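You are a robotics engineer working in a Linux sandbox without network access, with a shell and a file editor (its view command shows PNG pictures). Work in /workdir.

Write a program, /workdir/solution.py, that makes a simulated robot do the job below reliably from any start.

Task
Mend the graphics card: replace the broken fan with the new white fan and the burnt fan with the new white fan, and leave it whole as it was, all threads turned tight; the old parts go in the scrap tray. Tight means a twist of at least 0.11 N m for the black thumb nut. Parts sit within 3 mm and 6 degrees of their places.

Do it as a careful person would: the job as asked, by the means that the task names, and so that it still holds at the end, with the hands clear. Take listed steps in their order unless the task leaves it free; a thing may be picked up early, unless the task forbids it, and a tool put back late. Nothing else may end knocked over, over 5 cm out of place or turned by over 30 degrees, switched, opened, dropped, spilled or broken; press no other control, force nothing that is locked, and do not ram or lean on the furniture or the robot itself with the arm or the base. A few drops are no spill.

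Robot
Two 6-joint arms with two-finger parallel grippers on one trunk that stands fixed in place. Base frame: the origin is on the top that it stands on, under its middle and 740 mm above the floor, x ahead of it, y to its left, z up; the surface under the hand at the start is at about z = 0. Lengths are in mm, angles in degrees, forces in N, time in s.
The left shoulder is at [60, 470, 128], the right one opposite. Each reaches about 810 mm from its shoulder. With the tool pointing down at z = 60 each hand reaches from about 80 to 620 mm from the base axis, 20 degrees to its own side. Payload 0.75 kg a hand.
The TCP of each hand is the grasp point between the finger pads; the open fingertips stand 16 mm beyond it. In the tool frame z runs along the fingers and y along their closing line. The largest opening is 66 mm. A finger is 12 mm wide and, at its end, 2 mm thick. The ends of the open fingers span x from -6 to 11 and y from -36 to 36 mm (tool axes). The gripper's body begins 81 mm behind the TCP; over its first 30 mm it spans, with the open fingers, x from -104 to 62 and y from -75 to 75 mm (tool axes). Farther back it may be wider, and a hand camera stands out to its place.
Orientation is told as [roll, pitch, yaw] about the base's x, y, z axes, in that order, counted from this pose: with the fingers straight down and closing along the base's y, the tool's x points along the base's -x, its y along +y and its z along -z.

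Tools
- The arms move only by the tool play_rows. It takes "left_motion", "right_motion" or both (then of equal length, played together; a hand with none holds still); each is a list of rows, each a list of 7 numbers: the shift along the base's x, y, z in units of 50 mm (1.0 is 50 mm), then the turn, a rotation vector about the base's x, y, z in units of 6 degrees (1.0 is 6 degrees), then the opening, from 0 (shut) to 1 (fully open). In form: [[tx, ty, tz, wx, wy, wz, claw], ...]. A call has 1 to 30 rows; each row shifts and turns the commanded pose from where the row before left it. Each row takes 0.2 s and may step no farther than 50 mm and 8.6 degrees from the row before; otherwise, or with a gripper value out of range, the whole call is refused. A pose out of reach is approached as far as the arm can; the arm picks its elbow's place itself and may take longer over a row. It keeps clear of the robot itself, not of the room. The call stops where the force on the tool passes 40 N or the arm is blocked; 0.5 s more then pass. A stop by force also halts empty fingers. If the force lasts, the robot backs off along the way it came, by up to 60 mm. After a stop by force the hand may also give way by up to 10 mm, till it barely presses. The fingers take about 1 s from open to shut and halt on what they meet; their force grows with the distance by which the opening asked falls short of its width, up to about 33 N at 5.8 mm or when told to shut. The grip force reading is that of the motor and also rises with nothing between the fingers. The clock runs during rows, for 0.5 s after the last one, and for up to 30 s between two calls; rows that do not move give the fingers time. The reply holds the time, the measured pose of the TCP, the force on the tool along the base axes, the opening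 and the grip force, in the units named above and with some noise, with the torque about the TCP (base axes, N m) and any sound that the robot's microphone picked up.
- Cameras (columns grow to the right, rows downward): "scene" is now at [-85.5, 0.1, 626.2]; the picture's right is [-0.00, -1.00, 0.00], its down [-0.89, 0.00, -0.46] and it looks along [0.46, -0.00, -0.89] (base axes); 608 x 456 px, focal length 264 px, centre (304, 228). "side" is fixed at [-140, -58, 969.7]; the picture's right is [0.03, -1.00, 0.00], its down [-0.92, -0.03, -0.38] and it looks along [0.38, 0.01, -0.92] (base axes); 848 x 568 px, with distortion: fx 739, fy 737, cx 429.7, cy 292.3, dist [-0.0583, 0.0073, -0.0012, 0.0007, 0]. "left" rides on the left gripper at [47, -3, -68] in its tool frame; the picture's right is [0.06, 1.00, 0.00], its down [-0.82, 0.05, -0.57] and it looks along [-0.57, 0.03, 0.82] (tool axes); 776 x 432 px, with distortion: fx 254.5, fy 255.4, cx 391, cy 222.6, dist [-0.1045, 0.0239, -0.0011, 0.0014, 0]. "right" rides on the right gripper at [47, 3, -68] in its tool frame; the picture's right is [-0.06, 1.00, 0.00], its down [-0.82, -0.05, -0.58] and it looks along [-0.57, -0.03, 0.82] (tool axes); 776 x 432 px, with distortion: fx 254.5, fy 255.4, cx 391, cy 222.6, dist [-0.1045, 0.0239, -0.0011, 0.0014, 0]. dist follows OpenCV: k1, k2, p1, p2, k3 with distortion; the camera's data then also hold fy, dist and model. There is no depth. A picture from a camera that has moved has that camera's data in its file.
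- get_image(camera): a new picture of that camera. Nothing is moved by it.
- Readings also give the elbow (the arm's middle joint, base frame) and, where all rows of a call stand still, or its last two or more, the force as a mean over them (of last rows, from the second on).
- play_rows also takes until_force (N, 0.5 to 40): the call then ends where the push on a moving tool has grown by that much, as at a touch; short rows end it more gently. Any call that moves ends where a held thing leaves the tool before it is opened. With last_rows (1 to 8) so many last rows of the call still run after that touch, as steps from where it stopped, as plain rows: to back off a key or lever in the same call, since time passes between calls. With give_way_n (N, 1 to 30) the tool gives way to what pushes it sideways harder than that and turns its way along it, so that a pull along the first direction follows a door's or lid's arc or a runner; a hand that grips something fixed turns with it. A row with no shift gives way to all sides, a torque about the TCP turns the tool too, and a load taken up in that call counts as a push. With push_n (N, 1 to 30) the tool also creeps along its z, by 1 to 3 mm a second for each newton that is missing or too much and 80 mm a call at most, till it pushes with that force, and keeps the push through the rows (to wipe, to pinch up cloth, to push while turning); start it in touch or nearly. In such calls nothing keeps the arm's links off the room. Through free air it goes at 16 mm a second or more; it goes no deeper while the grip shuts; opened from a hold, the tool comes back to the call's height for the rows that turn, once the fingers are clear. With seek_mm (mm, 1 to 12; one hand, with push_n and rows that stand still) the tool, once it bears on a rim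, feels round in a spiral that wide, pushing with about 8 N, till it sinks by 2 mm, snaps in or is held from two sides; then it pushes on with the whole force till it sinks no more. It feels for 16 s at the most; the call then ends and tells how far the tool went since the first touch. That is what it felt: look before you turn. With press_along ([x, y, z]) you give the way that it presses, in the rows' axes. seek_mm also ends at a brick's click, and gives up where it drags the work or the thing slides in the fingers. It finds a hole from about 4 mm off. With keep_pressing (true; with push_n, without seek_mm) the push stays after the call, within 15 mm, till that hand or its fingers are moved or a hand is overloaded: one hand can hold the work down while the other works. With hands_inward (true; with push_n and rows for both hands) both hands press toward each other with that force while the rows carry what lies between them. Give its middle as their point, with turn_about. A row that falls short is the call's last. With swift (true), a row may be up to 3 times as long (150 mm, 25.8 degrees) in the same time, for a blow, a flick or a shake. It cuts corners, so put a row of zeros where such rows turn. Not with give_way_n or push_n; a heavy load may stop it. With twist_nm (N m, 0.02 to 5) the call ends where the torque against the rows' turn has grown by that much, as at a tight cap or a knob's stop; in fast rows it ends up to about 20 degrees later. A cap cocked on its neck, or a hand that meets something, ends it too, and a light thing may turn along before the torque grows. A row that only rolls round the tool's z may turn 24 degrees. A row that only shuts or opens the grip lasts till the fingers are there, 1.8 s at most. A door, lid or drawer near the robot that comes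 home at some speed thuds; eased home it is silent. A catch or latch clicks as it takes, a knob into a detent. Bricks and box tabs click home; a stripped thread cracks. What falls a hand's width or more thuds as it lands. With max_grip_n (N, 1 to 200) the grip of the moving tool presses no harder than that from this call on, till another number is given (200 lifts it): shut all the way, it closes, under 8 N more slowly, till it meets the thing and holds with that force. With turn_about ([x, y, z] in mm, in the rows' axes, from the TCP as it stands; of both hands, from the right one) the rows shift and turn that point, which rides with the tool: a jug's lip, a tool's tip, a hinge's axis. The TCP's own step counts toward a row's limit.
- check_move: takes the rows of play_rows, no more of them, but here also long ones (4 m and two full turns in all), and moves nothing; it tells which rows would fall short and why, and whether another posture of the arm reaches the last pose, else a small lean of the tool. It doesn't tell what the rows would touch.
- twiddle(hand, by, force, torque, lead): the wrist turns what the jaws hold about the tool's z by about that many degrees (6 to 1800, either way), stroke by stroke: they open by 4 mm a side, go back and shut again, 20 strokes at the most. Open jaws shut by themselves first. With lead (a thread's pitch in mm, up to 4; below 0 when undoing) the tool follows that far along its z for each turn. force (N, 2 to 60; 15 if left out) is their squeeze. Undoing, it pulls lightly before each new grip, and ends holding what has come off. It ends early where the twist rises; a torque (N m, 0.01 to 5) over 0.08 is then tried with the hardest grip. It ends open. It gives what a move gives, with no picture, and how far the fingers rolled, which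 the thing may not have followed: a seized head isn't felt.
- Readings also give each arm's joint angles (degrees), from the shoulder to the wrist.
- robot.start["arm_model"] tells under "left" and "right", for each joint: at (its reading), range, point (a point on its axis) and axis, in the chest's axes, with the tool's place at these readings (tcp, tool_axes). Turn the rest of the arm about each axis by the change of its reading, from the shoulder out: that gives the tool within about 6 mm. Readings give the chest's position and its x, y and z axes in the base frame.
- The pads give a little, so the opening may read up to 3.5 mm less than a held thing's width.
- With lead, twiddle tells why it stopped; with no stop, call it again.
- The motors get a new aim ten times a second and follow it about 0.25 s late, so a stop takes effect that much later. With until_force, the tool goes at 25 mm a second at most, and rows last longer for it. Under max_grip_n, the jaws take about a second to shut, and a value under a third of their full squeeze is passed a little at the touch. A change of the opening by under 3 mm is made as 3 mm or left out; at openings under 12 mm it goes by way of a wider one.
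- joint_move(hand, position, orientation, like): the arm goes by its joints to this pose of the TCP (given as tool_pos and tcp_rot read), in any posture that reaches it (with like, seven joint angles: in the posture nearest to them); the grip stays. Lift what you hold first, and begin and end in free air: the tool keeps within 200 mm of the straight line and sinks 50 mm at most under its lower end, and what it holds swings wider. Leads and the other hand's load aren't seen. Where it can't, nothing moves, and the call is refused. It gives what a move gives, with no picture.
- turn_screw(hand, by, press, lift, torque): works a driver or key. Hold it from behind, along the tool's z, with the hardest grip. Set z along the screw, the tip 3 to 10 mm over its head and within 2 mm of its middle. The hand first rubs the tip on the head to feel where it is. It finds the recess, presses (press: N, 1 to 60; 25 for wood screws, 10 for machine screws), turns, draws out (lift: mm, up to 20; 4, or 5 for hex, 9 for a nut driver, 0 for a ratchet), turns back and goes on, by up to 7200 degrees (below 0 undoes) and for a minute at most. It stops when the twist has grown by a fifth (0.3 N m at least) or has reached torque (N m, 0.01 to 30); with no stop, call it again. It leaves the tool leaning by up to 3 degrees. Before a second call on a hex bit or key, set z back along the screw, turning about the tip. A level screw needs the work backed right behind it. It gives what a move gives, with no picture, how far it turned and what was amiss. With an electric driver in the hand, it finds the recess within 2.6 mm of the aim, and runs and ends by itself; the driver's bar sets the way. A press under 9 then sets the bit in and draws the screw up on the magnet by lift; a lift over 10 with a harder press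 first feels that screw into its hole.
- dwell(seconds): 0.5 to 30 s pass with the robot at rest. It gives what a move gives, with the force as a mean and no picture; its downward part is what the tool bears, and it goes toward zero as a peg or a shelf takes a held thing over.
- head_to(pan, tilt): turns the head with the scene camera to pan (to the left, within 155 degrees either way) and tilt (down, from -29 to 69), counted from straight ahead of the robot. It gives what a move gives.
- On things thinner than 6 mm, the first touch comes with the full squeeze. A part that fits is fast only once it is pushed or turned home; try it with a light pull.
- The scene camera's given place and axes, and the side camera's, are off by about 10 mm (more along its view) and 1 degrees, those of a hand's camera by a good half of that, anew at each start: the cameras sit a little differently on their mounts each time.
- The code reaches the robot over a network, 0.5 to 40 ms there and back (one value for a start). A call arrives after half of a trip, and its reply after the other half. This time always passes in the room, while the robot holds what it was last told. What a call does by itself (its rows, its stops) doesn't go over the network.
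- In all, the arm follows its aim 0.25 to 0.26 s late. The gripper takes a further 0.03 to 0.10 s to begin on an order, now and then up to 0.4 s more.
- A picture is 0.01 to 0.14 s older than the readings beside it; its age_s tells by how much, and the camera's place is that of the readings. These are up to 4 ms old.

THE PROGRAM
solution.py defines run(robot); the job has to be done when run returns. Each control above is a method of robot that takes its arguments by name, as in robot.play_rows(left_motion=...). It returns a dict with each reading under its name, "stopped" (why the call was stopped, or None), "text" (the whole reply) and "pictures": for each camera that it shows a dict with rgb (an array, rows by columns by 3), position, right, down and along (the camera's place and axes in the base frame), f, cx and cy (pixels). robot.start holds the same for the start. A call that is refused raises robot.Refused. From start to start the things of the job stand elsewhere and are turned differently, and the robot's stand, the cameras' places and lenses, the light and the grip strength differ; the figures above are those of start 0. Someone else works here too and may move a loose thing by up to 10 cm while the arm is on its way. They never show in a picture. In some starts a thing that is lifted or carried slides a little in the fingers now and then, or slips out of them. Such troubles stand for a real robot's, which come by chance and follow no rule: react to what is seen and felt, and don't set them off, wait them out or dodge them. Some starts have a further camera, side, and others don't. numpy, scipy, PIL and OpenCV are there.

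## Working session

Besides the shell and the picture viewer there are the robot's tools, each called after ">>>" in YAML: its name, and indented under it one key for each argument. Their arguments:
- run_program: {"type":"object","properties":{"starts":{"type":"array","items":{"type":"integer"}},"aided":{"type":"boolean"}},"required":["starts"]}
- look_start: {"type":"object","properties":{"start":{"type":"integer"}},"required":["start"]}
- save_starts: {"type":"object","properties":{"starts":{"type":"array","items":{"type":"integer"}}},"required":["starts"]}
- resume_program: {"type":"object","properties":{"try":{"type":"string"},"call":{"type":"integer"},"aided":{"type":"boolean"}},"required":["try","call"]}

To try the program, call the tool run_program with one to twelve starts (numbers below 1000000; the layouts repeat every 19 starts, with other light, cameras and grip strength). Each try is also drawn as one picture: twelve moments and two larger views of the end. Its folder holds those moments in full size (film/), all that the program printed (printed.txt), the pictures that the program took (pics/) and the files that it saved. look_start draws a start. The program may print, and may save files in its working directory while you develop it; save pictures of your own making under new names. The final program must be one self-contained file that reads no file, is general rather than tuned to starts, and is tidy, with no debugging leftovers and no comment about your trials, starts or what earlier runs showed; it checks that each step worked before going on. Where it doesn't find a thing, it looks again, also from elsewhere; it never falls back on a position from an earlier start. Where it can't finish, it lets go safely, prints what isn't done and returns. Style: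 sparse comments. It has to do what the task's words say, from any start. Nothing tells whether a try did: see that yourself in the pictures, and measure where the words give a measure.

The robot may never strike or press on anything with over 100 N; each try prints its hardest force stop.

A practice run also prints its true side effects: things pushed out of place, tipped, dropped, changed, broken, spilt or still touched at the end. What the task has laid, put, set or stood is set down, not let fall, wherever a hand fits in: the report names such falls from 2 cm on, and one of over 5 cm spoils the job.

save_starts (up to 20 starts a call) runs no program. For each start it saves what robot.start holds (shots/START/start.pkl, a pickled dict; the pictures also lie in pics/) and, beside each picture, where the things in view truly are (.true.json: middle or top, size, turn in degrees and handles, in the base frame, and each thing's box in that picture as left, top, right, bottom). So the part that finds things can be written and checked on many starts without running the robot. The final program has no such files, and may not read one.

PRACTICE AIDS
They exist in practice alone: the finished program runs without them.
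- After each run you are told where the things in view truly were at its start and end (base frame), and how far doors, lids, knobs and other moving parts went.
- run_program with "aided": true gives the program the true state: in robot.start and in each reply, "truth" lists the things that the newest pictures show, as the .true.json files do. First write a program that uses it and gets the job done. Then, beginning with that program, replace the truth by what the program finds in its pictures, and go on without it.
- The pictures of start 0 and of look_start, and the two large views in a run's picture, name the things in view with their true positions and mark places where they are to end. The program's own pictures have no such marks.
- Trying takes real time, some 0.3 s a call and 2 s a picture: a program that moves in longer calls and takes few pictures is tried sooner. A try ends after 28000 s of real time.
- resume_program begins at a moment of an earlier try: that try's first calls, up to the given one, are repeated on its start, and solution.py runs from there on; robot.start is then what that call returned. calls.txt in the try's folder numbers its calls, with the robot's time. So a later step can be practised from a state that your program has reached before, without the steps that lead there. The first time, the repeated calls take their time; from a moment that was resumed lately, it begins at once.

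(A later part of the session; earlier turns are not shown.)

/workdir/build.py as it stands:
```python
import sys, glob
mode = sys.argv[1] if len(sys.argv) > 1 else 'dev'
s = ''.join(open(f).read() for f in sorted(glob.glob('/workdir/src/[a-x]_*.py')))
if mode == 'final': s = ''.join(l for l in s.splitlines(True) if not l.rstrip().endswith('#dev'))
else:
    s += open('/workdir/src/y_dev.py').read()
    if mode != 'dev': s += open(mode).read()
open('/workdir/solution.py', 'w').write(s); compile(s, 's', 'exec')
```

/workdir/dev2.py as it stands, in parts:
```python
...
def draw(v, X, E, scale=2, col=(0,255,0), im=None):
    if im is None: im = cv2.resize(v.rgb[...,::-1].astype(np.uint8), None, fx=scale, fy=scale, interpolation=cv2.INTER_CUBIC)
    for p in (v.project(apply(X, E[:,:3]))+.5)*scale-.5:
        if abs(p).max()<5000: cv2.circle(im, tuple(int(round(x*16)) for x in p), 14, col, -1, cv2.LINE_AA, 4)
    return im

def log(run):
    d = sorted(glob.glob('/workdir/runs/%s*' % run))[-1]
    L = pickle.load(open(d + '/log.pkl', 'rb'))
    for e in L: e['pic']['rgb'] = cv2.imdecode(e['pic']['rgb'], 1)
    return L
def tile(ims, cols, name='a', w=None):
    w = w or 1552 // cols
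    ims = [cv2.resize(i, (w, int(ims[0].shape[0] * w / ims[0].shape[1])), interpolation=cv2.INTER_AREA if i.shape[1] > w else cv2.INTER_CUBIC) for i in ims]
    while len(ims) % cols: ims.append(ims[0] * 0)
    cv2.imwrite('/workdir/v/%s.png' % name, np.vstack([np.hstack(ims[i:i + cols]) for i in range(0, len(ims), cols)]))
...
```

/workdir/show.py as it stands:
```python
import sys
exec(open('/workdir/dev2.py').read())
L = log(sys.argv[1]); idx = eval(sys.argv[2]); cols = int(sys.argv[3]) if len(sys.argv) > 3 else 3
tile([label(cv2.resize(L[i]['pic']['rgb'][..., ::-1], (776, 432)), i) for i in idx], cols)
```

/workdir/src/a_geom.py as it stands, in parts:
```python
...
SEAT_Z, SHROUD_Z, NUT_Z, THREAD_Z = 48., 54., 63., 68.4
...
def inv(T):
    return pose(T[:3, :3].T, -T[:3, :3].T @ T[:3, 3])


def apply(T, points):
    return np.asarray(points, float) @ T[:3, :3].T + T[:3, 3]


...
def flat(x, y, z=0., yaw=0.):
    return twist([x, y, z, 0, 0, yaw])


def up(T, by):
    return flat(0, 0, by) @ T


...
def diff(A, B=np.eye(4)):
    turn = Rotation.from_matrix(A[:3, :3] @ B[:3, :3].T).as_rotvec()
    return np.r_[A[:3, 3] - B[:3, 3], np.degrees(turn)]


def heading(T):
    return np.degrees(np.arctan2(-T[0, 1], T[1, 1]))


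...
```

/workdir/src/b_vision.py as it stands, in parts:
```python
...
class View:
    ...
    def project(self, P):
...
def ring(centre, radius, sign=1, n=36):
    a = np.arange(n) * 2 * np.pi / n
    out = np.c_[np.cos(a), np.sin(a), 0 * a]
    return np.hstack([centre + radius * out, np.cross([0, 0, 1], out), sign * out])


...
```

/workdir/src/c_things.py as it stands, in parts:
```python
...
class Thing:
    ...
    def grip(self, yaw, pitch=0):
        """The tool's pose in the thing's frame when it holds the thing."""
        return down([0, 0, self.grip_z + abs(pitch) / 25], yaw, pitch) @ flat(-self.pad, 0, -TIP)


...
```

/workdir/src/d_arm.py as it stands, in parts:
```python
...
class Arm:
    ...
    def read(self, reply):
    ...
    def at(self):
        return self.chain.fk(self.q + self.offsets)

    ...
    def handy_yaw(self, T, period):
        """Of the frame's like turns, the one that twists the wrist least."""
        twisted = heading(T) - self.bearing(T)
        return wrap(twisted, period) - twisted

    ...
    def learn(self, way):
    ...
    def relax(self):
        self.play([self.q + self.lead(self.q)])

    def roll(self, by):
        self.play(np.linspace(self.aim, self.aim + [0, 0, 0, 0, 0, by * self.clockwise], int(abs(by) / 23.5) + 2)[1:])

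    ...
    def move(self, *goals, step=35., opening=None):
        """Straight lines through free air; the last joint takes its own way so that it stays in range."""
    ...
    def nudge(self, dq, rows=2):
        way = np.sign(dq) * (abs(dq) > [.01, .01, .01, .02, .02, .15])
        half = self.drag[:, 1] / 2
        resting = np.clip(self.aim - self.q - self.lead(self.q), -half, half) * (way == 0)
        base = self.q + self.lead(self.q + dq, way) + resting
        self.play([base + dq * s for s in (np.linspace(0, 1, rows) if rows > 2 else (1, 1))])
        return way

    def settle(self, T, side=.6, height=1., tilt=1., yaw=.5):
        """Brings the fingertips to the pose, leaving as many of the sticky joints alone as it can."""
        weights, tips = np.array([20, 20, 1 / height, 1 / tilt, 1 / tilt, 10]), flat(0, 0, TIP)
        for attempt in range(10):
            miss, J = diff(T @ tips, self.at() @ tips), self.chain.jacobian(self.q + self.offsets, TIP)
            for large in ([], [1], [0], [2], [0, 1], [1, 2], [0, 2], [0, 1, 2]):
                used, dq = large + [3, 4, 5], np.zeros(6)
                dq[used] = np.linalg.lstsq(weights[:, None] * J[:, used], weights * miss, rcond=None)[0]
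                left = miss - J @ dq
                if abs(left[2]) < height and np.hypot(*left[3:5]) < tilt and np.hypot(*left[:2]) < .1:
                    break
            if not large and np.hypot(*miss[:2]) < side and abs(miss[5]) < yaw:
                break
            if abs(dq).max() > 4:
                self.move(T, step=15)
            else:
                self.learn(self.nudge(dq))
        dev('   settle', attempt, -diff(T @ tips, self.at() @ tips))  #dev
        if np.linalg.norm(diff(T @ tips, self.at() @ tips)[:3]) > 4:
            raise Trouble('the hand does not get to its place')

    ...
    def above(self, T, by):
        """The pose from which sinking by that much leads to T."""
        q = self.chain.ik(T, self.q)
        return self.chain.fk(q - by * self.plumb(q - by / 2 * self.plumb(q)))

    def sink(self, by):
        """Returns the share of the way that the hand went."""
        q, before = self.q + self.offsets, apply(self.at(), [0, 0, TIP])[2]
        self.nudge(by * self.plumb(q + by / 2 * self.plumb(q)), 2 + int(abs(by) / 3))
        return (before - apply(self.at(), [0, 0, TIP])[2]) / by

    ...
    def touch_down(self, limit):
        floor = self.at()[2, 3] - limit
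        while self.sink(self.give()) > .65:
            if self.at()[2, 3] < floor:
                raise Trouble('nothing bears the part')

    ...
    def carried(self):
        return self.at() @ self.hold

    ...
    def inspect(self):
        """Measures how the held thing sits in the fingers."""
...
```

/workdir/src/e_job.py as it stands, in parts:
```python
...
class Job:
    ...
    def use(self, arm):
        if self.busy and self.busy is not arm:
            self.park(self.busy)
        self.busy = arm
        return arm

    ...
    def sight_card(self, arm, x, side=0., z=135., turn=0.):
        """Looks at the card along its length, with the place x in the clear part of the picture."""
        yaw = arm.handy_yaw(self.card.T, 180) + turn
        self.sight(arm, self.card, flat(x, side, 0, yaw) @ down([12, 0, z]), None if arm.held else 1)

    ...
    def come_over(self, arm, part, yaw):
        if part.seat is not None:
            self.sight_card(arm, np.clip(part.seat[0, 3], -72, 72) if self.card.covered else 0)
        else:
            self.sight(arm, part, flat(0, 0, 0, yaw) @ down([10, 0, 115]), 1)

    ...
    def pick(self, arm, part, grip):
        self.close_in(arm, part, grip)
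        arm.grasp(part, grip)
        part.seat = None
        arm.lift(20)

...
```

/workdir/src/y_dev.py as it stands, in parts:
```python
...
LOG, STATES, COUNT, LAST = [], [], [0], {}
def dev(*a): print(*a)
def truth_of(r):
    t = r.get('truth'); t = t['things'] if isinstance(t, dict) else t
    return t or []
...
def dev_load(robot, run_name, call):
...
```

View /workdir/runs/019_start0/film.png

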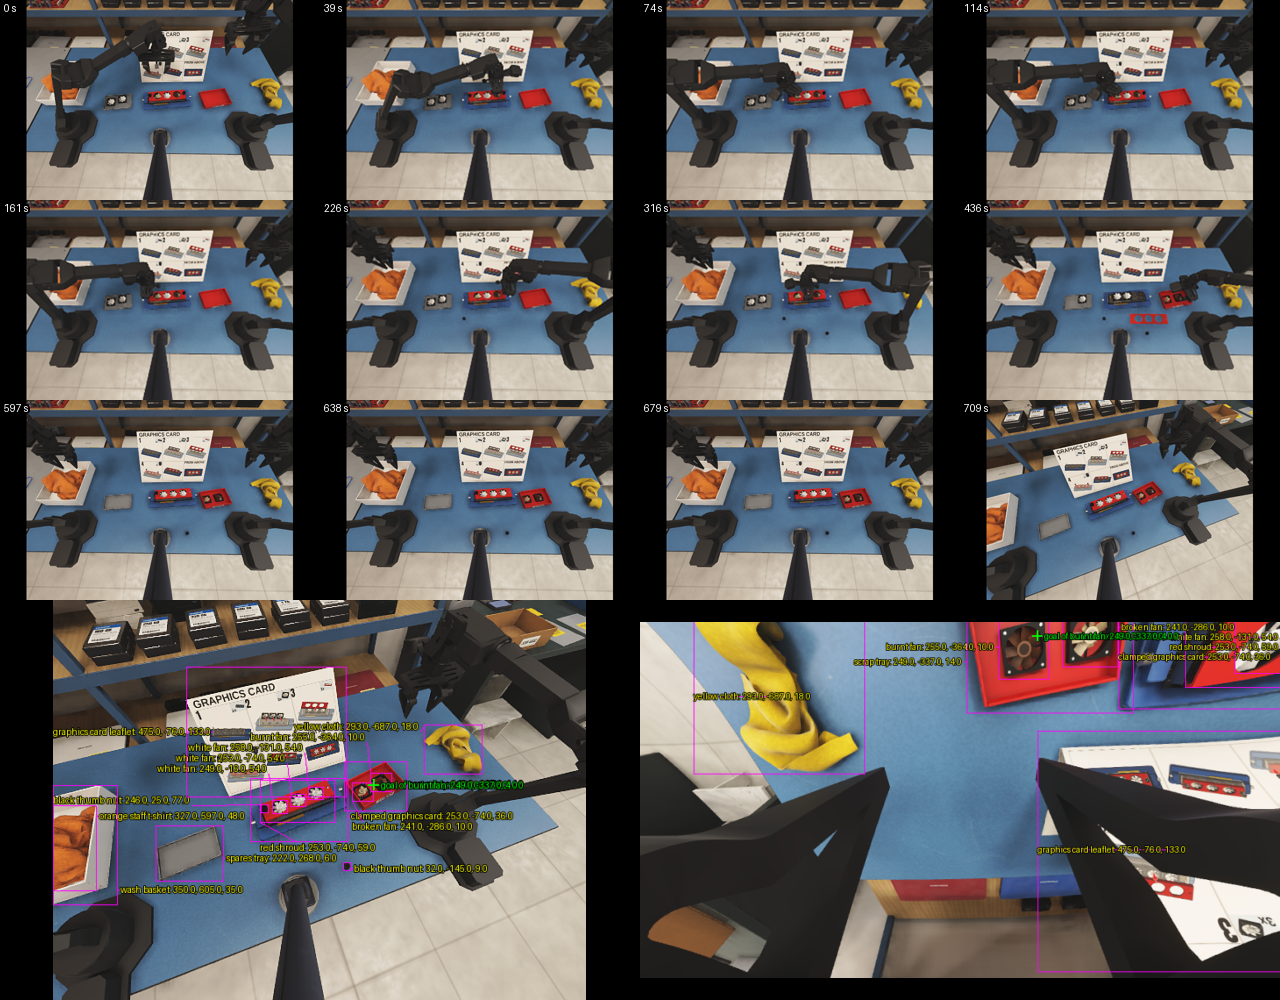

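```bash
cd /workdir && sed -n 392,412p runs/019_start0/calls.txt | cut -c1-200; python3 show.py 019 '[9,10,11,12,13,14]' 2; ls runs/019_start0/film | head -20
```

```text
392 541.2 s play_rows
393 541.3 s get_image
394 542.6 s play_rows
395 542.6 s get_image
396 543.9 s play_rows
397 544.0 s get_image
398 545.3 s play_rows
399 546.6 s play_rows
400 548.0 s play_rows
401 550.6 s play_rows
402 551.6 s play_rows
403 553.3 s play_rows
404 554.1 s joint_move
405 559.0 s play_rows
406 559.1 s get_image
407 560.1 s play_rows
408 560.2 s get_image
409 561.4 s play_rows
410 561.4 s get_image
411 562.5 s play_rows
412 564.4 s play_rows
00_0s.png
01_39s.png
02_74s.png
03_114s.png
04_161s.png
05_226s.png
06_316s.png
07_436s.png
08_597s.png
09_638s.png
10_679s.png
11_709s.png
```

View /workdir/v/a.png

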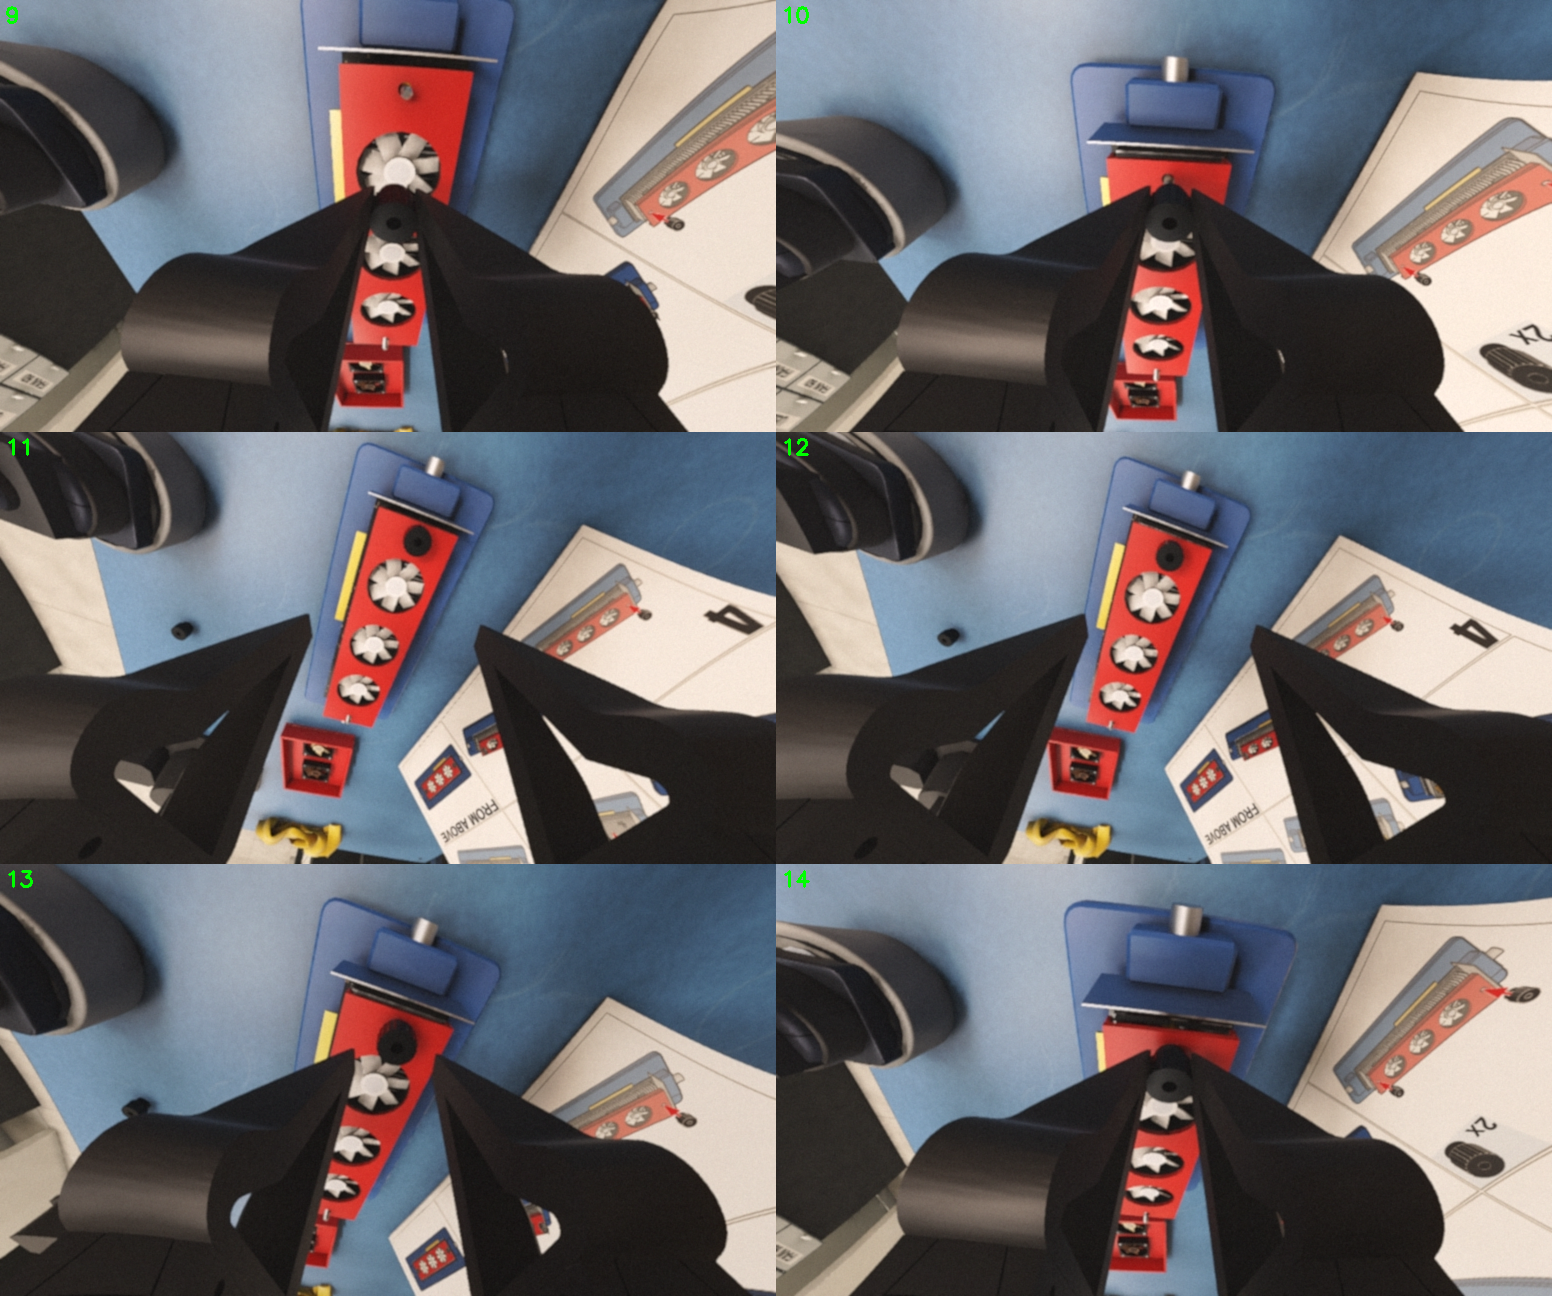

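```bash
cd /workdir && cat > exp.py <<'EOF'
def main(robot):
    job, name, args = dev_load(robot, '019', 381)
    self = job; x = -99; arm = job.use(job.arms[0]); nut = self.nuts[x]
    def show(tag):
        t = [t for t in truth_of(arm.r) if 'nut' in t['name']]
        print(tag, 'q5 %.1f aim %.1f tq %.2f w %.1f' % (arm.q[5]*arm.clockwise, arm.aim[5]*arm.clockwise, arm.torque, arm.width), arm.r['left_ft_force'], diff(inv(start) @ arm.at() @ arm.hold)[:3], [(u['middle'], u.get('turn')) for u in t][:2])
    yaw = arm.handy_yaw(nut.T, 1)
    self.come_over(arm, nut, yaw)
    self.pick(arm, nut, nut.grip(yaw))
    self.sight_card(arm, np.sign(x) * 72, z=150)
    self.sight_card(arm, np.sign(x) * 72, z=115)
    start = self.card.T @ flat(x, 0, THREAD_Z)
    start = start @ flat(0, 0, 0, heading(arm.carried()) - heading(start))
    arm.move(up(start @ inv(arm.hold), 14))
    arm.inspect()
    arm.settle(arm.above(start @ inv(arm.hold), 7), side=.45, tilt=.7, yaw=2)
    print([t for t in truth_of(arm.r) if 'nut' in t['name']])
    show('over')
    arm.touch_down(14)
    show('down')
    for i in range(8):
        arm.roll(-10); show('back')
        if abs(arm.torque) > .25: break
    for i in range(14):
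        arm.roll(20); show('fwd')
    arm.relax(); show('relaxed')
    for i in range(20):
        arm.roll(-20); show('back')
        if abs(arm.torque) > .25: break
    print(arm.sink(-5)); show('pull')
EOF
python3 build.py exp.py
```

```text
(no output)
```

>>> resume_program:
  try: "019_start0"
  call: 381
  aided: true

```text
start 0: the program ran to its end; ended at 545 s after 17 calls; force stops 0; side effects: vga nut0 is still touched; picture: runs/020_start0/film.png
truly, at the start (base frame, mm): clamped graphics card middle [241.0, -37.0, 36.0], turned -85.0 degrees; white fan middle [219.0, 310.0, 10.0], turned -85.0 degrees; white fan middle [241.0, -37.0, 54.0], turned -85.0 degrees; white fan middle [239.0, 243.0, 10.0], turned -173.0 degrees; red shroud middle [241.0, -37.0, 59.0], turned -85.0 degrees; black thumb nut middle [232.0, 62.0, 72.0], turned -85.0 degrees; black thumb nut middle [250.0, -135.0, 72.0], turned -85.0 degrees; broken fan middle [236.0, 21.0, 54.0], turned -85.0 degrees; burnt fan middle [246.0, -95.0, 54.0], turned -85.0 degrees; vga scrap top [248.0, -337.0, 4.0], turned -79.0 degrees; graphics card leaflet middle [475.0, -76.0, 133.0], turned -89.0 degrees; scrap tray middle [248.0, -337.0, 14.0], turned -79.0 degrees; spares tray middle [223.0, 268.0, 6.0], turned -85.0 degrees
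truly, at the end (base frame, mm): clamped graphics card middle [241.0, -37.0, 36.0], turned -85.0 degrees; white fan middle [236.0, 21.0, 54.0], turned -85.0 degrees; white fan middle [241.0, -37.0, 54.0], turned -85.0 degrees; white fan middle [247.0, -95.0, 54.0], turned -85.0 degrees; red shroud middle [241.0, -36.0, 59.0], turned -84.0 degrees; black thumb nut middle [231.0, 62.0, 84.0], turned -18.0 degrees; black thumb nut middle [32.0, -145.0, 9.0], turned 25.0 degrees; broken fan middle [241.0, -286.0, 10.0], turned -80.0 degrees; burnt fan middle [255.0, -364.0, 10.0], turned -79.0 degrees; vga scrap top [249.0, -337.0, 4.0], turned -79.0 degrees; spares tray middle [222.0, 268.0, 6.0], turned -85.0 degrees; scrap tray middle [249.0, -337.0, 14.0], turned -79.0 degrees; graphics card leaflet middle [475.0, -76.0, 133.0], turned -89.0 degrees; yellow cloth middle [293.0, -687.0, 18.0], its own corners [[178.0, -702.0, 2.0], [280.0, -682.0, 1.0], [345.0, -609.0, 6.0], [255.0, -739.0, 2.0]], 22% lying open
   look #0 left thumb nut s=1.09 [0. 2. 0.] 36 1.00 off [ 0.25  0.43 -0.63  0.04 -0.82 -0.3 ] m [ 0.15 -0.02  0.01  0.21 -0.02] T [115.72  96.89   0.01 -80.67   0.  ]
   look #1 left thumb nut s=1.12 [-2.  1.  0.] 32 0.89 off [ 0.22  0.56 -0.69  0.12 -0.56 -0.3 ] m [ 0.15 -0.02  0.02  0.21 -0.02] T [115.11  98.35  -0.04 -80.67   0.  ]
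   settle 1 [-0.19 -0.34  0.16 -0.12 -0.02 -0.09]
   settle 1 [-0.03 -0.17  0.66 -0.09 -0.02  0.01]
   look #2 left graphics card s=0.84 [-4.  6.  0.] 96 1.00 off [ 0.19  0.55 -0.73  0.27 -1.11 -0.31] m [ 0.15 -0.02  0.02  0.21 -0.02] T [243.45 -38.11  -0.   -84.57   0.  ]
   look #3 left graphics card s=0.75 [-2.  0.  0.] 94 1.00 off [ 0.13  0.53 -0.77  0.52 -0.97 -0.3 ] m [ 0.15 -0.02  0.02  0.21 -0.02] T [242.79 -37.73  -0.   -84.48   0.  ]
   inspect thumb nut [-0.51 -0.04  0.49 -0.   -0.02  0.  ] 21 1.0
   settle 1 [-0.09  0.09 -0.48  0.42  0.16  0.06]
[{'name': 'black thumb nut', 'centre': [231.0, 62.0, 84.0], 'size': [18.0, 18.0, 18.0], 'yaw': -18.0, 'tilt': 1, 'foot_top_z': [75.0, 93.0]}, {'name': 'black thumb nut', 'centre': [32.0, -145.0, 9.0], 'size': [18.0, 18.0, 18.0], 'yaw': 25.0, 'tilt': 0, 'foot_top_z': [0.0, 18.0]}]
Traceback (most recent call last):
  File "solution.py", line 1339, in run
    if 'main' in globals(): main(robot)
                            ~~~~^^^^^^^
  File "solution.py", line 1362, in main
    show('over')
    ~~~~^^^^^^^^
  File "solution.py", line 1350, in show
    print(tag, 'q5 %.1f aim %.1f tq %.2f w %.1f' % (arm.q[5]*arm.clockwise, arm.aim[5]*arm.clockwise, arm.torque, arm.width), arm.r['left_ft_force'], diff(inv(start) @ arm.at() @ arm.hold)[:3], [(u['middle'], u.get('turn')) for u in t][:2])
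                                                                                                                                                                                                    ~^^^^^^^^^^
KeyError: 'middle'
```

```bash
cd /workdir && sed -i "s/(u\['middle'\], u.get('turn'))/(u['centre'], u['yaw'], u['tilt'])/; s/for u in t\]\[:2\]/for u in t][:1]/" exp.py && python3 build.py exp.py && cat > t3.py <<'EOF'
exec(open('/workdir/dev2.py').read())
L = log('020')
ims=[]
for i in (2,3,4):
    e=L[i]; v=View(e['pic']); T=L[3]['T']
    X=inv(e['at']@e['M'])@T
    uv=v.project(apply(X,[-99,0,68])); u0,v0=uv.astype(int)
    im=draw(v,X,np.vstack([ring([-99,0,72],2.5,1,12),ring([-99,0,63],3.2,1,12)]),scale=10)
    im0=cv2.resize(v.rgb[...,::-1].astype(np.uint8),None,fx=10,fy=10,interpolation=cv2.INTER_CUBIC)
    ims+=[im0[max(0,v0*10-250):v0*10+250,u0*10-250:u0*10+250],im[max(0,v0*10-250):v0*10+250,u0*10-250:u0*10+250]]
tile([cv2.resize(i,(500,500)) for i in ims[::2]+ims[1::2]],3)
EOF
python3 t3.py
```

```text
(no output)
```

>>> resume_program:
  try: "019_start0"
  call: 381
  aided: true

```text
start 0: the program ran to its end; ended at 594 s after 74 calls; force stops 0; side effects: vga nut0 is still touched; picture: runs/021_start0/film.png
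truly, at the start (base frame, mm): clamped graphics card middle [241.0, -37.0, 36.0], turned -85.0 degrees; white fan middle [219.0, 310.0, 10.0], turned -85.0 degrees; white fan middle [241.0, -37.0, 54.0], turned -85.0 degrees; white fan middle [239.0, 243.0, 10.0], turned -173.0 degrees; red shroud middle [241.0, -37.0, 59.0], turned -85.0 degrees; black thumb nut middle [232.0, 62.0, 72.0], turned -85.0 degrees; black thumb nut middle [250.0, -135.0, 72.0], turned -85.0 degrees; broken fan middle [236.0, 21.0, 54.0], turned -85.0 degrees; burnt fan middle [246.0, -95.0, 54.0], turned -85.0 degrees; vga scrap top [248.0, -337.0, 4.0], turned -79.0 degrees; graphics card leaflet middle [475.0, -76.0, 133.0], turned -89.0 degrees; scrap tray middle [248.0, -337.0, 14.0], turned -79.0 degrees; spares tray middle [223.0, 268.0, 6.0], turned -85.0 degrees
truly, at the end (base frame, mm): clamped graphics card middle [241.0, -37.0, 36.0], turned -85.0 degrees; white fan middle [236.0, 21.0, 54.0], turned -85.0 degrees; white fan middle [241.0, -37.0, 54.0], turned -85.0 degrees; white fan middle [247.0, -95.0, 54.0], turned -85.0 degrees; red shroud middle [241.0, -36.0, 59.0], turned -84.0 degrees; black thumb nut middle [232.0, 62.0, 77.0], turned 128.0 degrees; black thumb nut middle [32.0, -145.0, 9.0], turned 25.0 degrees; broken fan middle [241.0, -286.0, 10.0], turned -80.0 degrees; burnt fan middle [255.0, -364.0, 10.0], turned -79.0 degrees; vga scrap top [249.0, -337.0, 4.0], turned -79.0 degrees; spares tray middle [222.0, 268.0, 6.0], turned -85.0 degrees; scrap tray middle [249.0, -337.0, 14.0], turned -79.0 degrees; graphics card leaflet middle [475.0, -76.0, 133.0], turned -89.0 degrees; yellow cloth middle [293.0, -687.0, 18.0], its own corners [[178.0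, -702.0, 2.0], [280.0, -682.0, 1.0], [345.0, -609.0, 6.0], [255.0, -739.0, 2.0]], 22% lying open
62.0, 77.0], -174.0, 0)]
relaxed q5 132.7 aim 175.7 tq -0.09 w 15.6 [-1.0, 5.2, -5.1] [ 0.87  1.09 -1.02] [([232.0, 62.0, 77.0], -132.0, 0)]
back q5 113.2 aim 155.7 tq -0.10 w 15.6 [-0.4, 2.8, -2.0] [ 0.83  1.16 -0.93] [([232.0, 62.0, 77.0], -113.0, 0)]
back q5 93.2 aim 135.7 tq -0.09 w 15.6 [0.3, 3.1, 0.0] [ 0.7   1.11 -0.93] [([232.0, 62.0, 77.0], -93.0, 0)]
back q5 73.3 aim 115.7 tq -0.11 w 15.6 [-0.4, 4.6, -1.5] [ 0.58  1.05 -0.83] [([232.0, 62.0, 77.0], -73.0, 0)]
back q5 53.5 aim 95.7 tq -0.12 w 15.6 [-1.1, 4.6, -1.6] [ 0.51  0.97 -0.84] [([232.0, 62.0, 77.0], -53.0, 0)]
back q5 33.4 aim 75.7 tq -0.11 w 15.6 [-0.6, 3.8, -0.7] [ 0.42  0.75 -0.94] [([232.0, 62.0, 77.0], -33.0, 0)]
back q5 13.7 aim 55.7 tq -0.13 w 15.6 [2.6, -0.9, 4.2] [ 0.78  0.64 -0.92] [([232.0, 61.0, 77.0], -13.0, 0)]
back q5 -6.5 aim 35.7 tq -0.10 w 15.6 [2.2, -0.7, 3.8] [ 0.87  0.51 -0.92] [([232.0, 61.0, 77.0], 8.0, 0)]
back q5 -26.1 aim 15.7 tq -0.05 w 15.6 [1.2, -0.6, 3.6] [ 1.1   0.33 -0.61] [([232.0, 61.0, 77.0], 27.0, 0)]
back q5 -46.4 aim -4.3 tq -0.08 w 15.6 [1.2, -0.8, 4.2] [ 1.19  0.39 -0.6 ] [([232.0, 61.0, 77.0], 48.0, 0)]
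back q5 -66.4 aim -24.3 tq -0.10 w 15.6 [1.2, -2.1, 4.4] [ 1.24  0.43 -0.58] [([232.0, 61.0, 77.0], 68.0, 0)]
back q5 -86.8 aim -44.3 tq -0.06 w 15.6 [0.9, 0.0, 2.1] [ 1.42  0.39 -0.66] [([232.0, 61.0, 77.0], 88.0, 0)]
back q5 -106.6 aim -64.3 tq -0.06 w 15.6 [1.0, -0.8, 1.3] [ 1.43  0.48 -0.67] [([232.0, 61.0, 77.0], 107.0, 0)]
back q5 -127.0 aim -84.3 tq -0.03 w 15.6 [0.9, -0.2, -0.5] [ 1.48  0.78 -0.67] [([232.0, 61.0, 77.0], 128.0, 0)]
back q5 -147.2 aim -104.3 tq -0.08 w 15.6 [0.5, 0.9, -0.5] [ 1.49  0.96 -0.66] [([232.0, 62.0, 77.0], 148.0, 0)]
back q5 -167.0 aim -124.3 tq -0.06 w 15.6 [0.6, 2.5, -1.1] [ 1.52  0.65 -0.67] [([231.0, 61.0, 77.0], 167.0, 0)]
back q5 -175.1 aim -144.3 tq -0.07 w 15.6 [-0.1, 3.0, -1.1] [ 1.43  0.71 -0.67] [([231.0, 61.0, 77.0], 176.0, 0)]
back q5 -175.2 aim -164.3 tq -0.06 w 15.6 [0.1, 0.5, 0.2] [ 1.44  0.71 -0.67] [([231.0, 61.0, 77.0], 176.0, 0)]
back q5 -175.2 aim -184.3 tq 0.02 w 15.6 [-0.7, 3.5, -1.2] [ 1.25  0.54 -0.57] [([231.0, 62.0, 77.0], 176.0, 1)]
back q5 -175.2 aim -204.3 tq -0.02 w 15.6 [-1.9, 4.1, -1.5] [ 0.96  0.54 -0.27] [([231.0, 62.0, 77.0], 176.0, 1)]
back q5 -175.2 aim -224.3 tq -0.06 w 15.6 [-0.5, 2.3, -0.8] [ 1.4   0.61 -0.26] [([231.0, 62.0, 78.0], 176.0, 1)]
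-0.07946211206622422
pull q5 -126.0 aim -174.7 tq 0.08 w 15.6 [0.3, -2.3, -12.0] [ 1.21  0.32 -0.66] [([232.0, 62.0, 77.0], 128.0, 0)]
```

View /workdir/v/a.png

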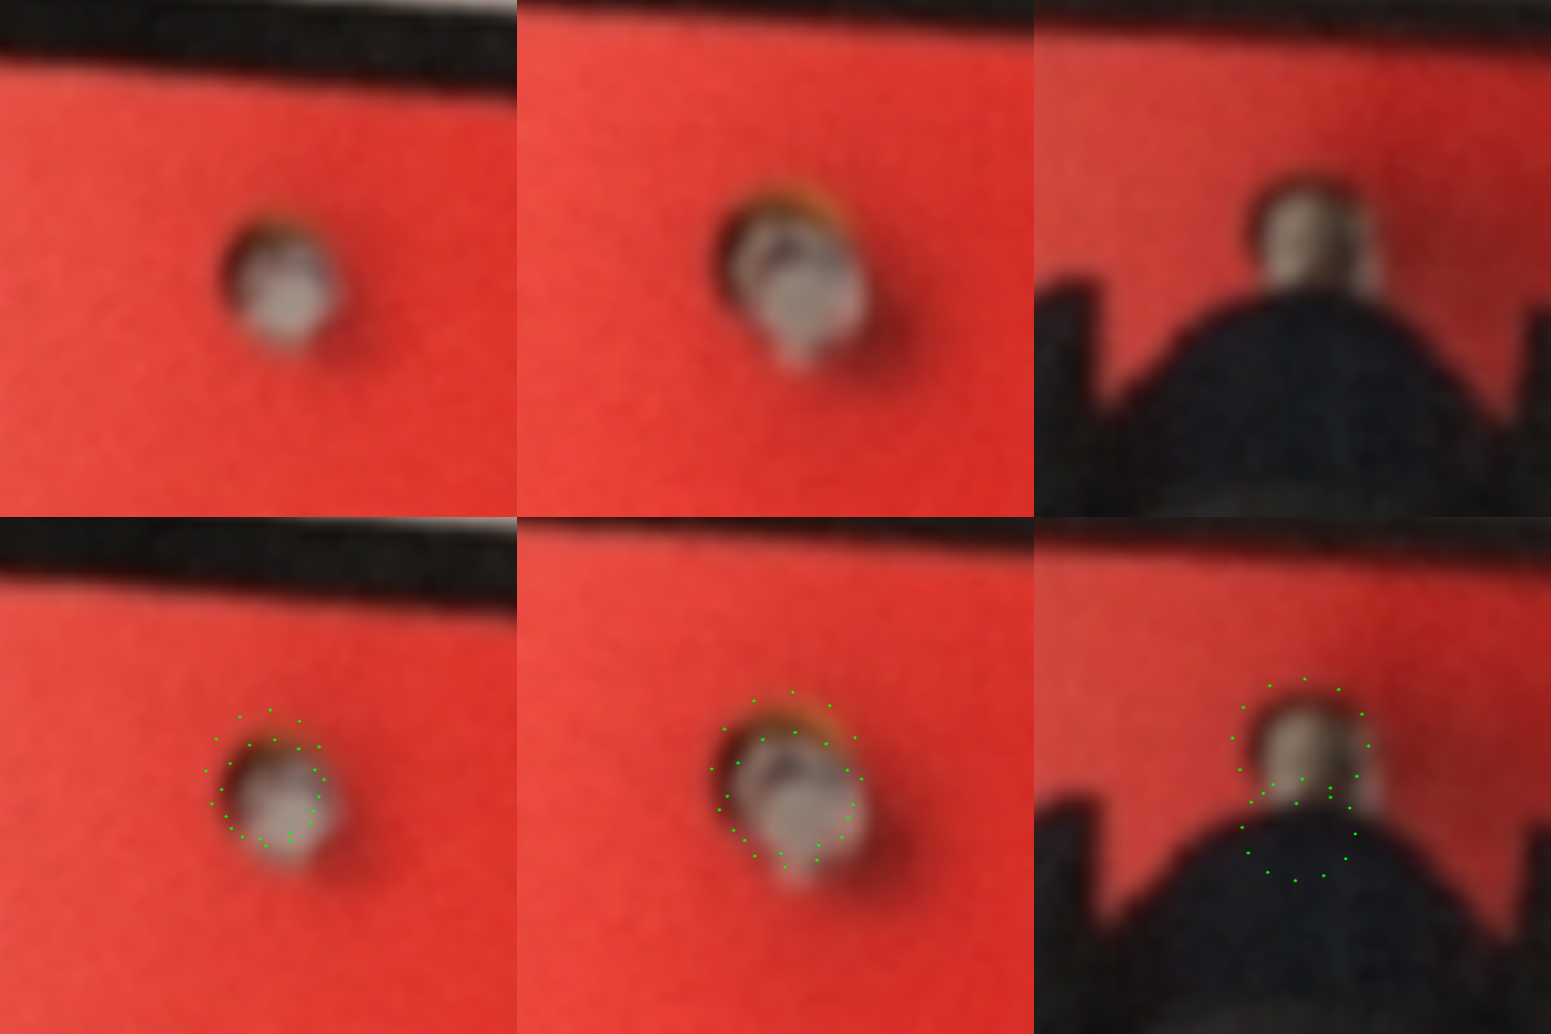

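```bash
cd /workdir && sed -n 8,40p runs/021_start0/printed.txt | cut -c1-200
```

```text
   settle 9 [-1.22  0.76  0.2   0.35  0.7   0.15]
[{'name': 'black thumb nut', 'centre': [229.0, 63.0, 85.0], 'size': [18.0, 18.0, 18.0], 'yaw': -18.0, 'tilt': 1, 'foot_top_z': [76.0, 94.0]}, {'name': 'black thumb nut', 'centre': [32.0, -145.0, 9.0],
over q5 18.0 aim 18.8 tq 0.05 w 15.6 [-0.6, 2.3, -1.7] [-0.86 -1.19  7.2 ] [([229.0, 63.0, 85.0], -18.0, 1)]
down q5 17.9 aim 18.8 tq 0.02 w 15.6 [-4.2, 6.5, 8.7] [-1.07 -1.21  3.75] [([229.0, 63.0, 81.0], -17.0, 1)]
back q5 8.7 aim 8.8 tq -0.13 w 15.6 [-3.0, 6.3, 8.1] [ 0.02 -1.49  3.52] [([229.0, 62.0, 81.0], -8.0, 1)]
back q5 -1.4 aim -1.2 tq -0.10 w 15.6 [-1.1, 4.6, 6.4] [ 1.46 -0.94  3.34] [([230.0, 61.0, 81.0], 2.0, 1)]
back q5 -11.1 aim -11.2 tq -0.11 w 15.6 [-1.5, 1.1, 7.2] [ 1.97 -0.97  3.34] [([230.0, 60.0, 81.0], 12.0, 1)]
back q5 -21.1 aim -21.2 tq -0.15 w 15.6 [-0.1, 0.2, 7.4] [ 2.19 -0.83  3.55] [([230.0, 60.0, 81.0], 22.0, 1)]
back q5 -31.1 aim -31.2 tq -0.11 w 15.6 [-0.5, 0.8, 6.9] [ 2.62 -0.64  3.56] [([231.0, 60.0, 81.0], 32.0, 1)]
back q5 -41.1 aim -41.2 tq -0.12 w 15.6 [0.9, -2.0, 8.8] [ 3.16 -0.43  3.48] [([231.0, 60.0, 81.0], 42.0, 1)]
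back q5 -51.1 aim -51.2 tq -0.05 w 15.6 [-1.4, 2.8, 5.5] [ 2.76 -0.38  3.46] [([231.0, 60.0, 81.0], 52.0, 1)]
back q5 -61.1 aim -61.2 tq -0.15 w 15.6 [2.0, -1.4, 9.0] [ 3.08 -0.2   3.47] [([231.0, 60.0, 81.0], 62.0, 1)]
fwd q5 -42.3 aim -41.2 tq 0.07 w 15.6 [-2.6, 2.6, 6.7] [ 2.24 -0.57  3.45] [([231.0, 60.0, 81.0], 43.0, 1)]
fwd q5 -22.3 aim -21.2 tq 0.08 w 15.6 [0.2, -0.9, 11.2] [ 1.75 -0.69  3.44] [([230.0, 61.0, 81.0], 23.0, 1)]
fwd q5 -2.4 aim -1.2 tq 0.10 w 15.6 [0.4, -1.5, 11.2] [ 1.51 -0.53  3.64] [([230.0, 61.0, 81.0], 3.0, 1)]
fwd q5 17.5 aim 18.8 tq 0.03 w 15.6 [5.4, 1.0, 2.2] [0.69 0.75 1.12] [([231.0, 62.0, 79.0], -17.0, 1)]
fwd q5 37.9 aim 38.8 tq 0.06 w 15.6 [0.8, -0.1, 1.9] [ 0.68  0.86 -0.7 ] [([232.0, 62.0, 77.0], -37.0, 0)]
fwd q5 57.7 aim 58.8 tq 0.15 w 15.6 [0.4, 0.0, 2.9] [ 0.76  0.96 -0.8 ] [([232.0, 62.0, 77.0], -57.0, 0)]
fwd q5 77.7 aim 78.8 tq 0.10 w 15.6 [-1.6, 2.9, 1.6] [ 0.76  0.99 -0.8 ] [([232.0, 62.0, 77.0], -77.0, 0)]
fwd q5 97.8 aim 98.8 tq 0.09 w 15.6 [0.4, -2.4, 3.8] [ 0.94  1.11 -0.9 ] [([232.0, 62.0, 77.0], -97.0, 0)]
fwd q5 117.4 aim 118.8 tq 0.10 w 15.6 [0.3, -0.2, 2.8] [ 0.85  1.21 -0.9 ] [([232.0, 62.0, 77.0], -116.0, 0)]
fwd q5 137.7 aim 138.8 tq 0.07 w 15.6 [-0.6, 0.3, 0.9] [ 0.98  1.12 -0.99] [([232.0, 62.0, 77.0], -137.0, 0)]
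fwd q5 157.5 aim 158.8 tq 0.09 w 15.6 [-1.0, 0.0, 0.5] [ 1.08  1.05 -0.99] [([232.0, 62.0, 77.0], -156.0, 0)]
fwd q5 174.8 aim 178.8 tq 0.12 w 15.6 [1.0, -2.6, 1.7] [ 1.04  1.03 -1.09] [([232.0, 62.0, 77.0], -174.0, 0)]
fwd q5 175.0 aim 198.8 tq 0.09 w 15.6 [2.2, -0.8, 2.1] [ 1.14  1.02 -1.09] [([232.0, 62.0, 77.0], -174.0, 0)]
fwd q5 175.0 aim 218.8 tq 0.13 w 15.6 [2.6, -5.5, 4.6] [ 1.    0.98 -1.1 ] [([232.0, 62.0, 77.0], -174.0, 0)]
relaxed q5 132.7 aim 175.7 tq -0.09 w 15.6 [-1.0, 5.2, -5.1] [ 0.87  1.09 -1.02] [([232.0, 62.0, 77.0], -132.0, 0)]
back q5 113.2 aim 155.7 tq -0.10 w 15.6 [-0.4, 2.8, -2.0] [ 0.83  1.16 -0.93] [([232.0, 62.0, 77.0], -113.0, 0)]
back q5 93.2 aim 135.7 tq -0.09 w 15.6 [0.3, 3.1, 0.0] [ 0.7   1.11 -0.93] [([232.0, 62.0, 77.0], -93.0, 0)]
back q5 73.3 aim 115.7 tq -0.11 w 15.6 [-0.4, 4.6, -1.5] [ 0.58  1.05 -0.83] [([232.0, 62.0, 77.0], -73.0, 0)]
back q5 53.5 aim 95.7 tq -0.12 w 15.6 [-1.1, 4.6, -1.6] [ 0.51  0.97 -0.84] [([232.0, 62.0, 77.0], -53.0, 0)]
back q5 33.4 aim 75.7 tq -0.11 w 15.6 [-0.6, 3.8, -0.7] [ 0.42  0.75 -0.94] [([232.0, 62.0, 77.0], -33.0, 0)]
back q5 13.7 aim 55.7 tq -0.13 w 15.6 [2.6, -0.9, 4.2] [ 0.78  0.64 -0.92] [([232.0, 61.0, 77.0], -13.0, 0)]
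```

```bash
cd /workdir && python3 - <<'EOF'
def sub(f, a, b):
    s = open(f).read(); assert s.count(a) == 1, (f, a, s.count(a)); open(f, 'w').write(s.replace(a, b))
sub('src/d_arm.py', '''                if abs(left[2]) < height and np.hypot(*left[3:5]) < tilt and np.hypot(*left[:2]) < .1:
''', '''                if max(abs(left[2]) / height, np.hypot(*left[3:5]) / tilt) < 1 + (attempt / 7) ** 2 and np.hypot(*left[:2]) < .1:
''')
sub('src/d_arm.py', '''        for attempt in range(10):
            miss, J''', '''        for attempt in range(12):
            miss, J''')
sub('src/d_arm.py', '''            else:
                self.learn(self.nudge(dq))
''', '''            else:
                q0 = self.q  #dev
                self.learn(self.nudge(dq))
                if VERBOSE: dev('      nudge', miss, dq, self.q - q0 - dq)  #dev
''')
sub('src/y_dev.py', 'def dev(*a)', 'VERBOSE = False\ndef dev(*a)')
EOF
cat > exp.py <<'EOF'
VERBOSE = True
def main(robot):
    job, name, args = dev_load(robot, '019', 381)
    self = job; x = -99; arm = job.use(job.arms[0]); nut = self.nuts[x]
    def show(tag):
        t = [t for t in truth_of(arm.r) if 'nut' in t['name']]
        print(tag, 'q5 %.1f aim %.1f tq %.2f w %.1f' % (arm.q[5]*arm.clockwise, arm.aim[5]*arm.clockwise, arm.torque, arm.width), arm.r['left_ft_force'], diff(inv(start) @ arm.at() @ arm.hold)[:3], [(u['centre'], u['yaw'], u['tilt']) for u in t][:1])
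    yaw = arm.handy_yaw(nut.T, 1)
    self.come_over(arm, nut, yaw)
    self.pick(arm, nut, nut.grip(yaw))
    self.sight_card(arm, np.sign(x) * 72, z=150)
    self.sight_card(arm, np.sign(x) * 72, z=115)
    start = self.card.T @ flat(x+.5, .7, THREAD_Z)
    start = start @ flat(0, 0, 0, heading(arm.carried()) - heading(start))
    arm.move(up(start @ inv(arm.hold), 14))
    arm.inspect()
    for rep in range(4):
        arm.move(up(start @ inv(arm.hold), 14))
        arm.settle(arm.above(start @ inv(arm.hold), 7), side=.45, tilt=.7, yaw=2)
    show('over')
    arm.touch_down(14)
    show('down')
    for i in range(10):
        arm.roll(-18); show('back')
        if abs(arm.torque) > .25: break
    arm.relax(); show('relaxed')
    print(arm.sink(-5)); show('pull')
    arm.relax()
    for i in range(5):
        arm.roll(20); show('fwd')
EOF
python3 build.py exp.py
```

```text
(no output)
```

>>> resume_program:
  try: "019_start0"
  call: 381
  aided: true

```text
start 0: the program ran to its end; ended at 587 s after 62 calls; force stops 0; side effects: vga nut0 is still touched; picture: runs/022_start0/film.png
truly, at the start (base frame, mm): clamped graphics card middle [241.0, -37.0, 36.0], turned -85.0 degrees; white fan middle [219.0, 310.0, 10.0], turned -85.0 degrees; white fan middle [241.0, -37.0, 54.0], turned -85.0 degrees; white fan middle [239.0, 243.0, 10.0], turned -173.0 degrees; red shroud middle [241.0, -37.0, 59.0], turned -85.0 degrees; black thumb nut middle [232.0, 62.0, 72.0], turned -85.0 degrees; black thumb nut middle [250.0, -135.0, 72.0], turned -85.0 degrees; broken fan middle [236.0, 21.0, 54.0], turned -85.0 degrees; burnt fan middle [246.0, -95.0, 54.0], turned -85.0 degrees; vga scrap top [248.0, -337.0, 4.0], turned -79.0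 degrees; graphics card leaflet middle [475.0, -76.0, 133.0], turned -89.0 degrees; scrap tray middle [248.0, -337.0, 14.0], turned -79.0 degrees; spares tray middle [223.0, 268.0, 6.0], turned -85.0 degrees
truly, at the end (base frame, mm): clamped graphics card middle [241.0, -37.0, 36.0], turned -85.0 degrees; white fan middle [236.0, 21.0, 54.0], turned -85.0 degrees; white fan middle [241.0, -37.0, 54.0], turned -85.0 degrees; white fan middle [247.0, -95.0, 54.0], turned -85.0 degrees; red shroud middle [241.0, -36.0, 59.0], turned -84.0 degrees; black thumb nut middle [230.0, 62.0, 82.0], turned -116.0 degrees; black thumb nut middle [32.0, -145.0, 9.0], turned 25.0 degrees; broken fan middle [241.0, -286.0, 10.0], turned -80.0 degrees; burnt fan middle [255.0, -364.0, 10.0], turned -79.0 degrees; vga scrap top [249.0, -337.0, 4.0], turned -79.0 degrees; spares tray middle [222.0, 268.0, 6.0], turned -85.0 degrees; scrap tray middle [249.0, -337.0, 14.0], turned -79.0 degrees; graphics card leaflet middle [475.0, -76.0, 133.0], turned -89.0 degrees; yellow cloth middle [293.0, -687.0, 18.0], its own corners [[178.0, -702.0, 2.0], [280.0, -682.0, 1.0], [345.0, -609.0, 6.0], [255.0, -739.0, 2.0]], 22% lying open
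71 -0.32  0.03  0.17] [ 0.    0.    0.    0.13 -0.05  0.13] [ 0.02  0.04  0.01 -0.16  0.09 -0.1 ]
      nudge [-0.25 -0.58 -0.3  -0.42  0.02  0.17] [ 0.    0.    0.    0.13 -0.12  0.13] [ 0.    0.    0.   -0.13  0.12 -0.13]
      nudge [-0.25 -0.58 -0.3  -0.42  0.02  0.17] [ 0.    0.    0.    0.13 -0.12  0.13] [ 0.    0.01  0.01 -0.13  0.1  -0.13]
      nudge [-0.25 -0.58 -0.2  -0.42  0.02  0.17] [ 0.    0.    0.    0.13 -0.12  0.13] [-0.01 -0.02  0.03 -0.13  0.11 -0.14]
      nudge [-0.25 -0.68 -0.2  -0.42  0.02  0.17] [ 0.    0.    0.    0.14 -0.14  0.13] [-0.06  0.03 -0.01 -0.01 -0.26 -0.12]
      nudge [-0.87  0.73 -0.03 -0.02  0.06  0.07] [0.   0.   0.   0.15 0.27 0.02] [ 0.06  0.03 -0.02  0.09  0.01  0.07]
      nudge [ 0.72  0.38  0.09 -0.19 -0.26 -0.03] [ 0.    0.    0.   -0.23  0.02  0.04] [-0.01 -0.02  0.03  0.23 -0.03 -0.04]
      nudge [ 0.72  0.28  0.09 -0.19 -0.26 -0.03] [ 0.    0.    0.   -0.22 -0.01  0.03] [-0.01  0.01 -0.    0.22 -0.01 -0.04]
      nudge [ 0.61  0.28  0.19 -0.19 -0.26 -0.03] [ 0.    0.    0.   -0.19  0.    0.02] [-0.01 -0.02  0.03  0.19 -0.01 -0.03]
      nudge [ 0.61  0.18  0.19 -0.19 -0.26 -0.03] [ 0.    0.    0.   -0.18 -0.02  0.02] [-0.02 -0.04  0.04 -0.26 -0.01 -0.01]
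      nudge [-0.89 -0.55  0.09 -0.33  0.13  0.07] [ 0.    0.    0.    0.29 -0.04 -0.02] [ 0.    0.    0.   -0.29  0.04  0.02]
   settle 11 [ 0.89  0.55 -0.09  0.33 -0.13 -0.07]
over q5 17.5 aim 18.2 tq -0.06 w 15.6 [0.3, -0.2, 0.9] [-0.42  0.98  6.91] [([233.0, 62.0, 85.0], -18.0, 1)]
down q5 17.5 aim 18.2 tq -0.03 w 15.6 [-4.5, 9.6, 11.8] [-0.07  0.33 -0.82] [([232.0, 62.0, 77.0], -18.0, 0)]
back q5 0.9 aim 0.2 tq -0.40 w 16.6 [-4.2, 9.5, 10.2] [-1.18 -0.01 -1.25] [([232.0, 62.0, 77.0], -17.0, 0)]
relaxed q5 0.7 aim 1.7 tq 0.08 w 16.6 [1.1, -1.8, 0.9] [-1.19 -0.12 -1.25] [([232.0, 62.0, 77.0], -17.0, 0)]
0.8935961316911062
pull q5 0.8 aim 1.6 tq 0.01 w 16.6 [1.3, -3.4, -2.5] [-1.19  0.06  3.22] [([232.0, 62.0, 82.0], -17.0, 0)]
fwd q5 19.9 aim 21.6 tq 0.11 w 16.6 [0.9, -1.2, -1.0] [-0.75  0.25  3.32] [([232.0, 61.0, 82.0], -36.0, 0)]
fwd q5 40.3 aim 41.6 tq 0.10 w 16.6 [1.0, -2.5, 0.0] [0.22 0.15 3.64] [([231.0, 61.0, 82.0], -56.0, 1)]
fwd q5 60.0 aim 61.6 tq 0.09 w 16.6 [1.2, -4.6, 0.9] [0.41 0.28 3.55] [([231.0, 61.0, 82.0], -76.0, 1)]
fwd q5 80.0 aim 81.6 tq 0.10 w 16.6 [1.2, -3.5, -0.6] [-0.74 -0.36  3.53] [([230.0, 62.0, 82.0], -96.0, 1)]
fwd q5 100.2 aim 101.6 tq 0.10 w 16.6 [0.7, -2.8, -0.1] [-0.66 -0.51  3.53] [([230.0, 62.0, 82.0], -116.0, 1)]
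```

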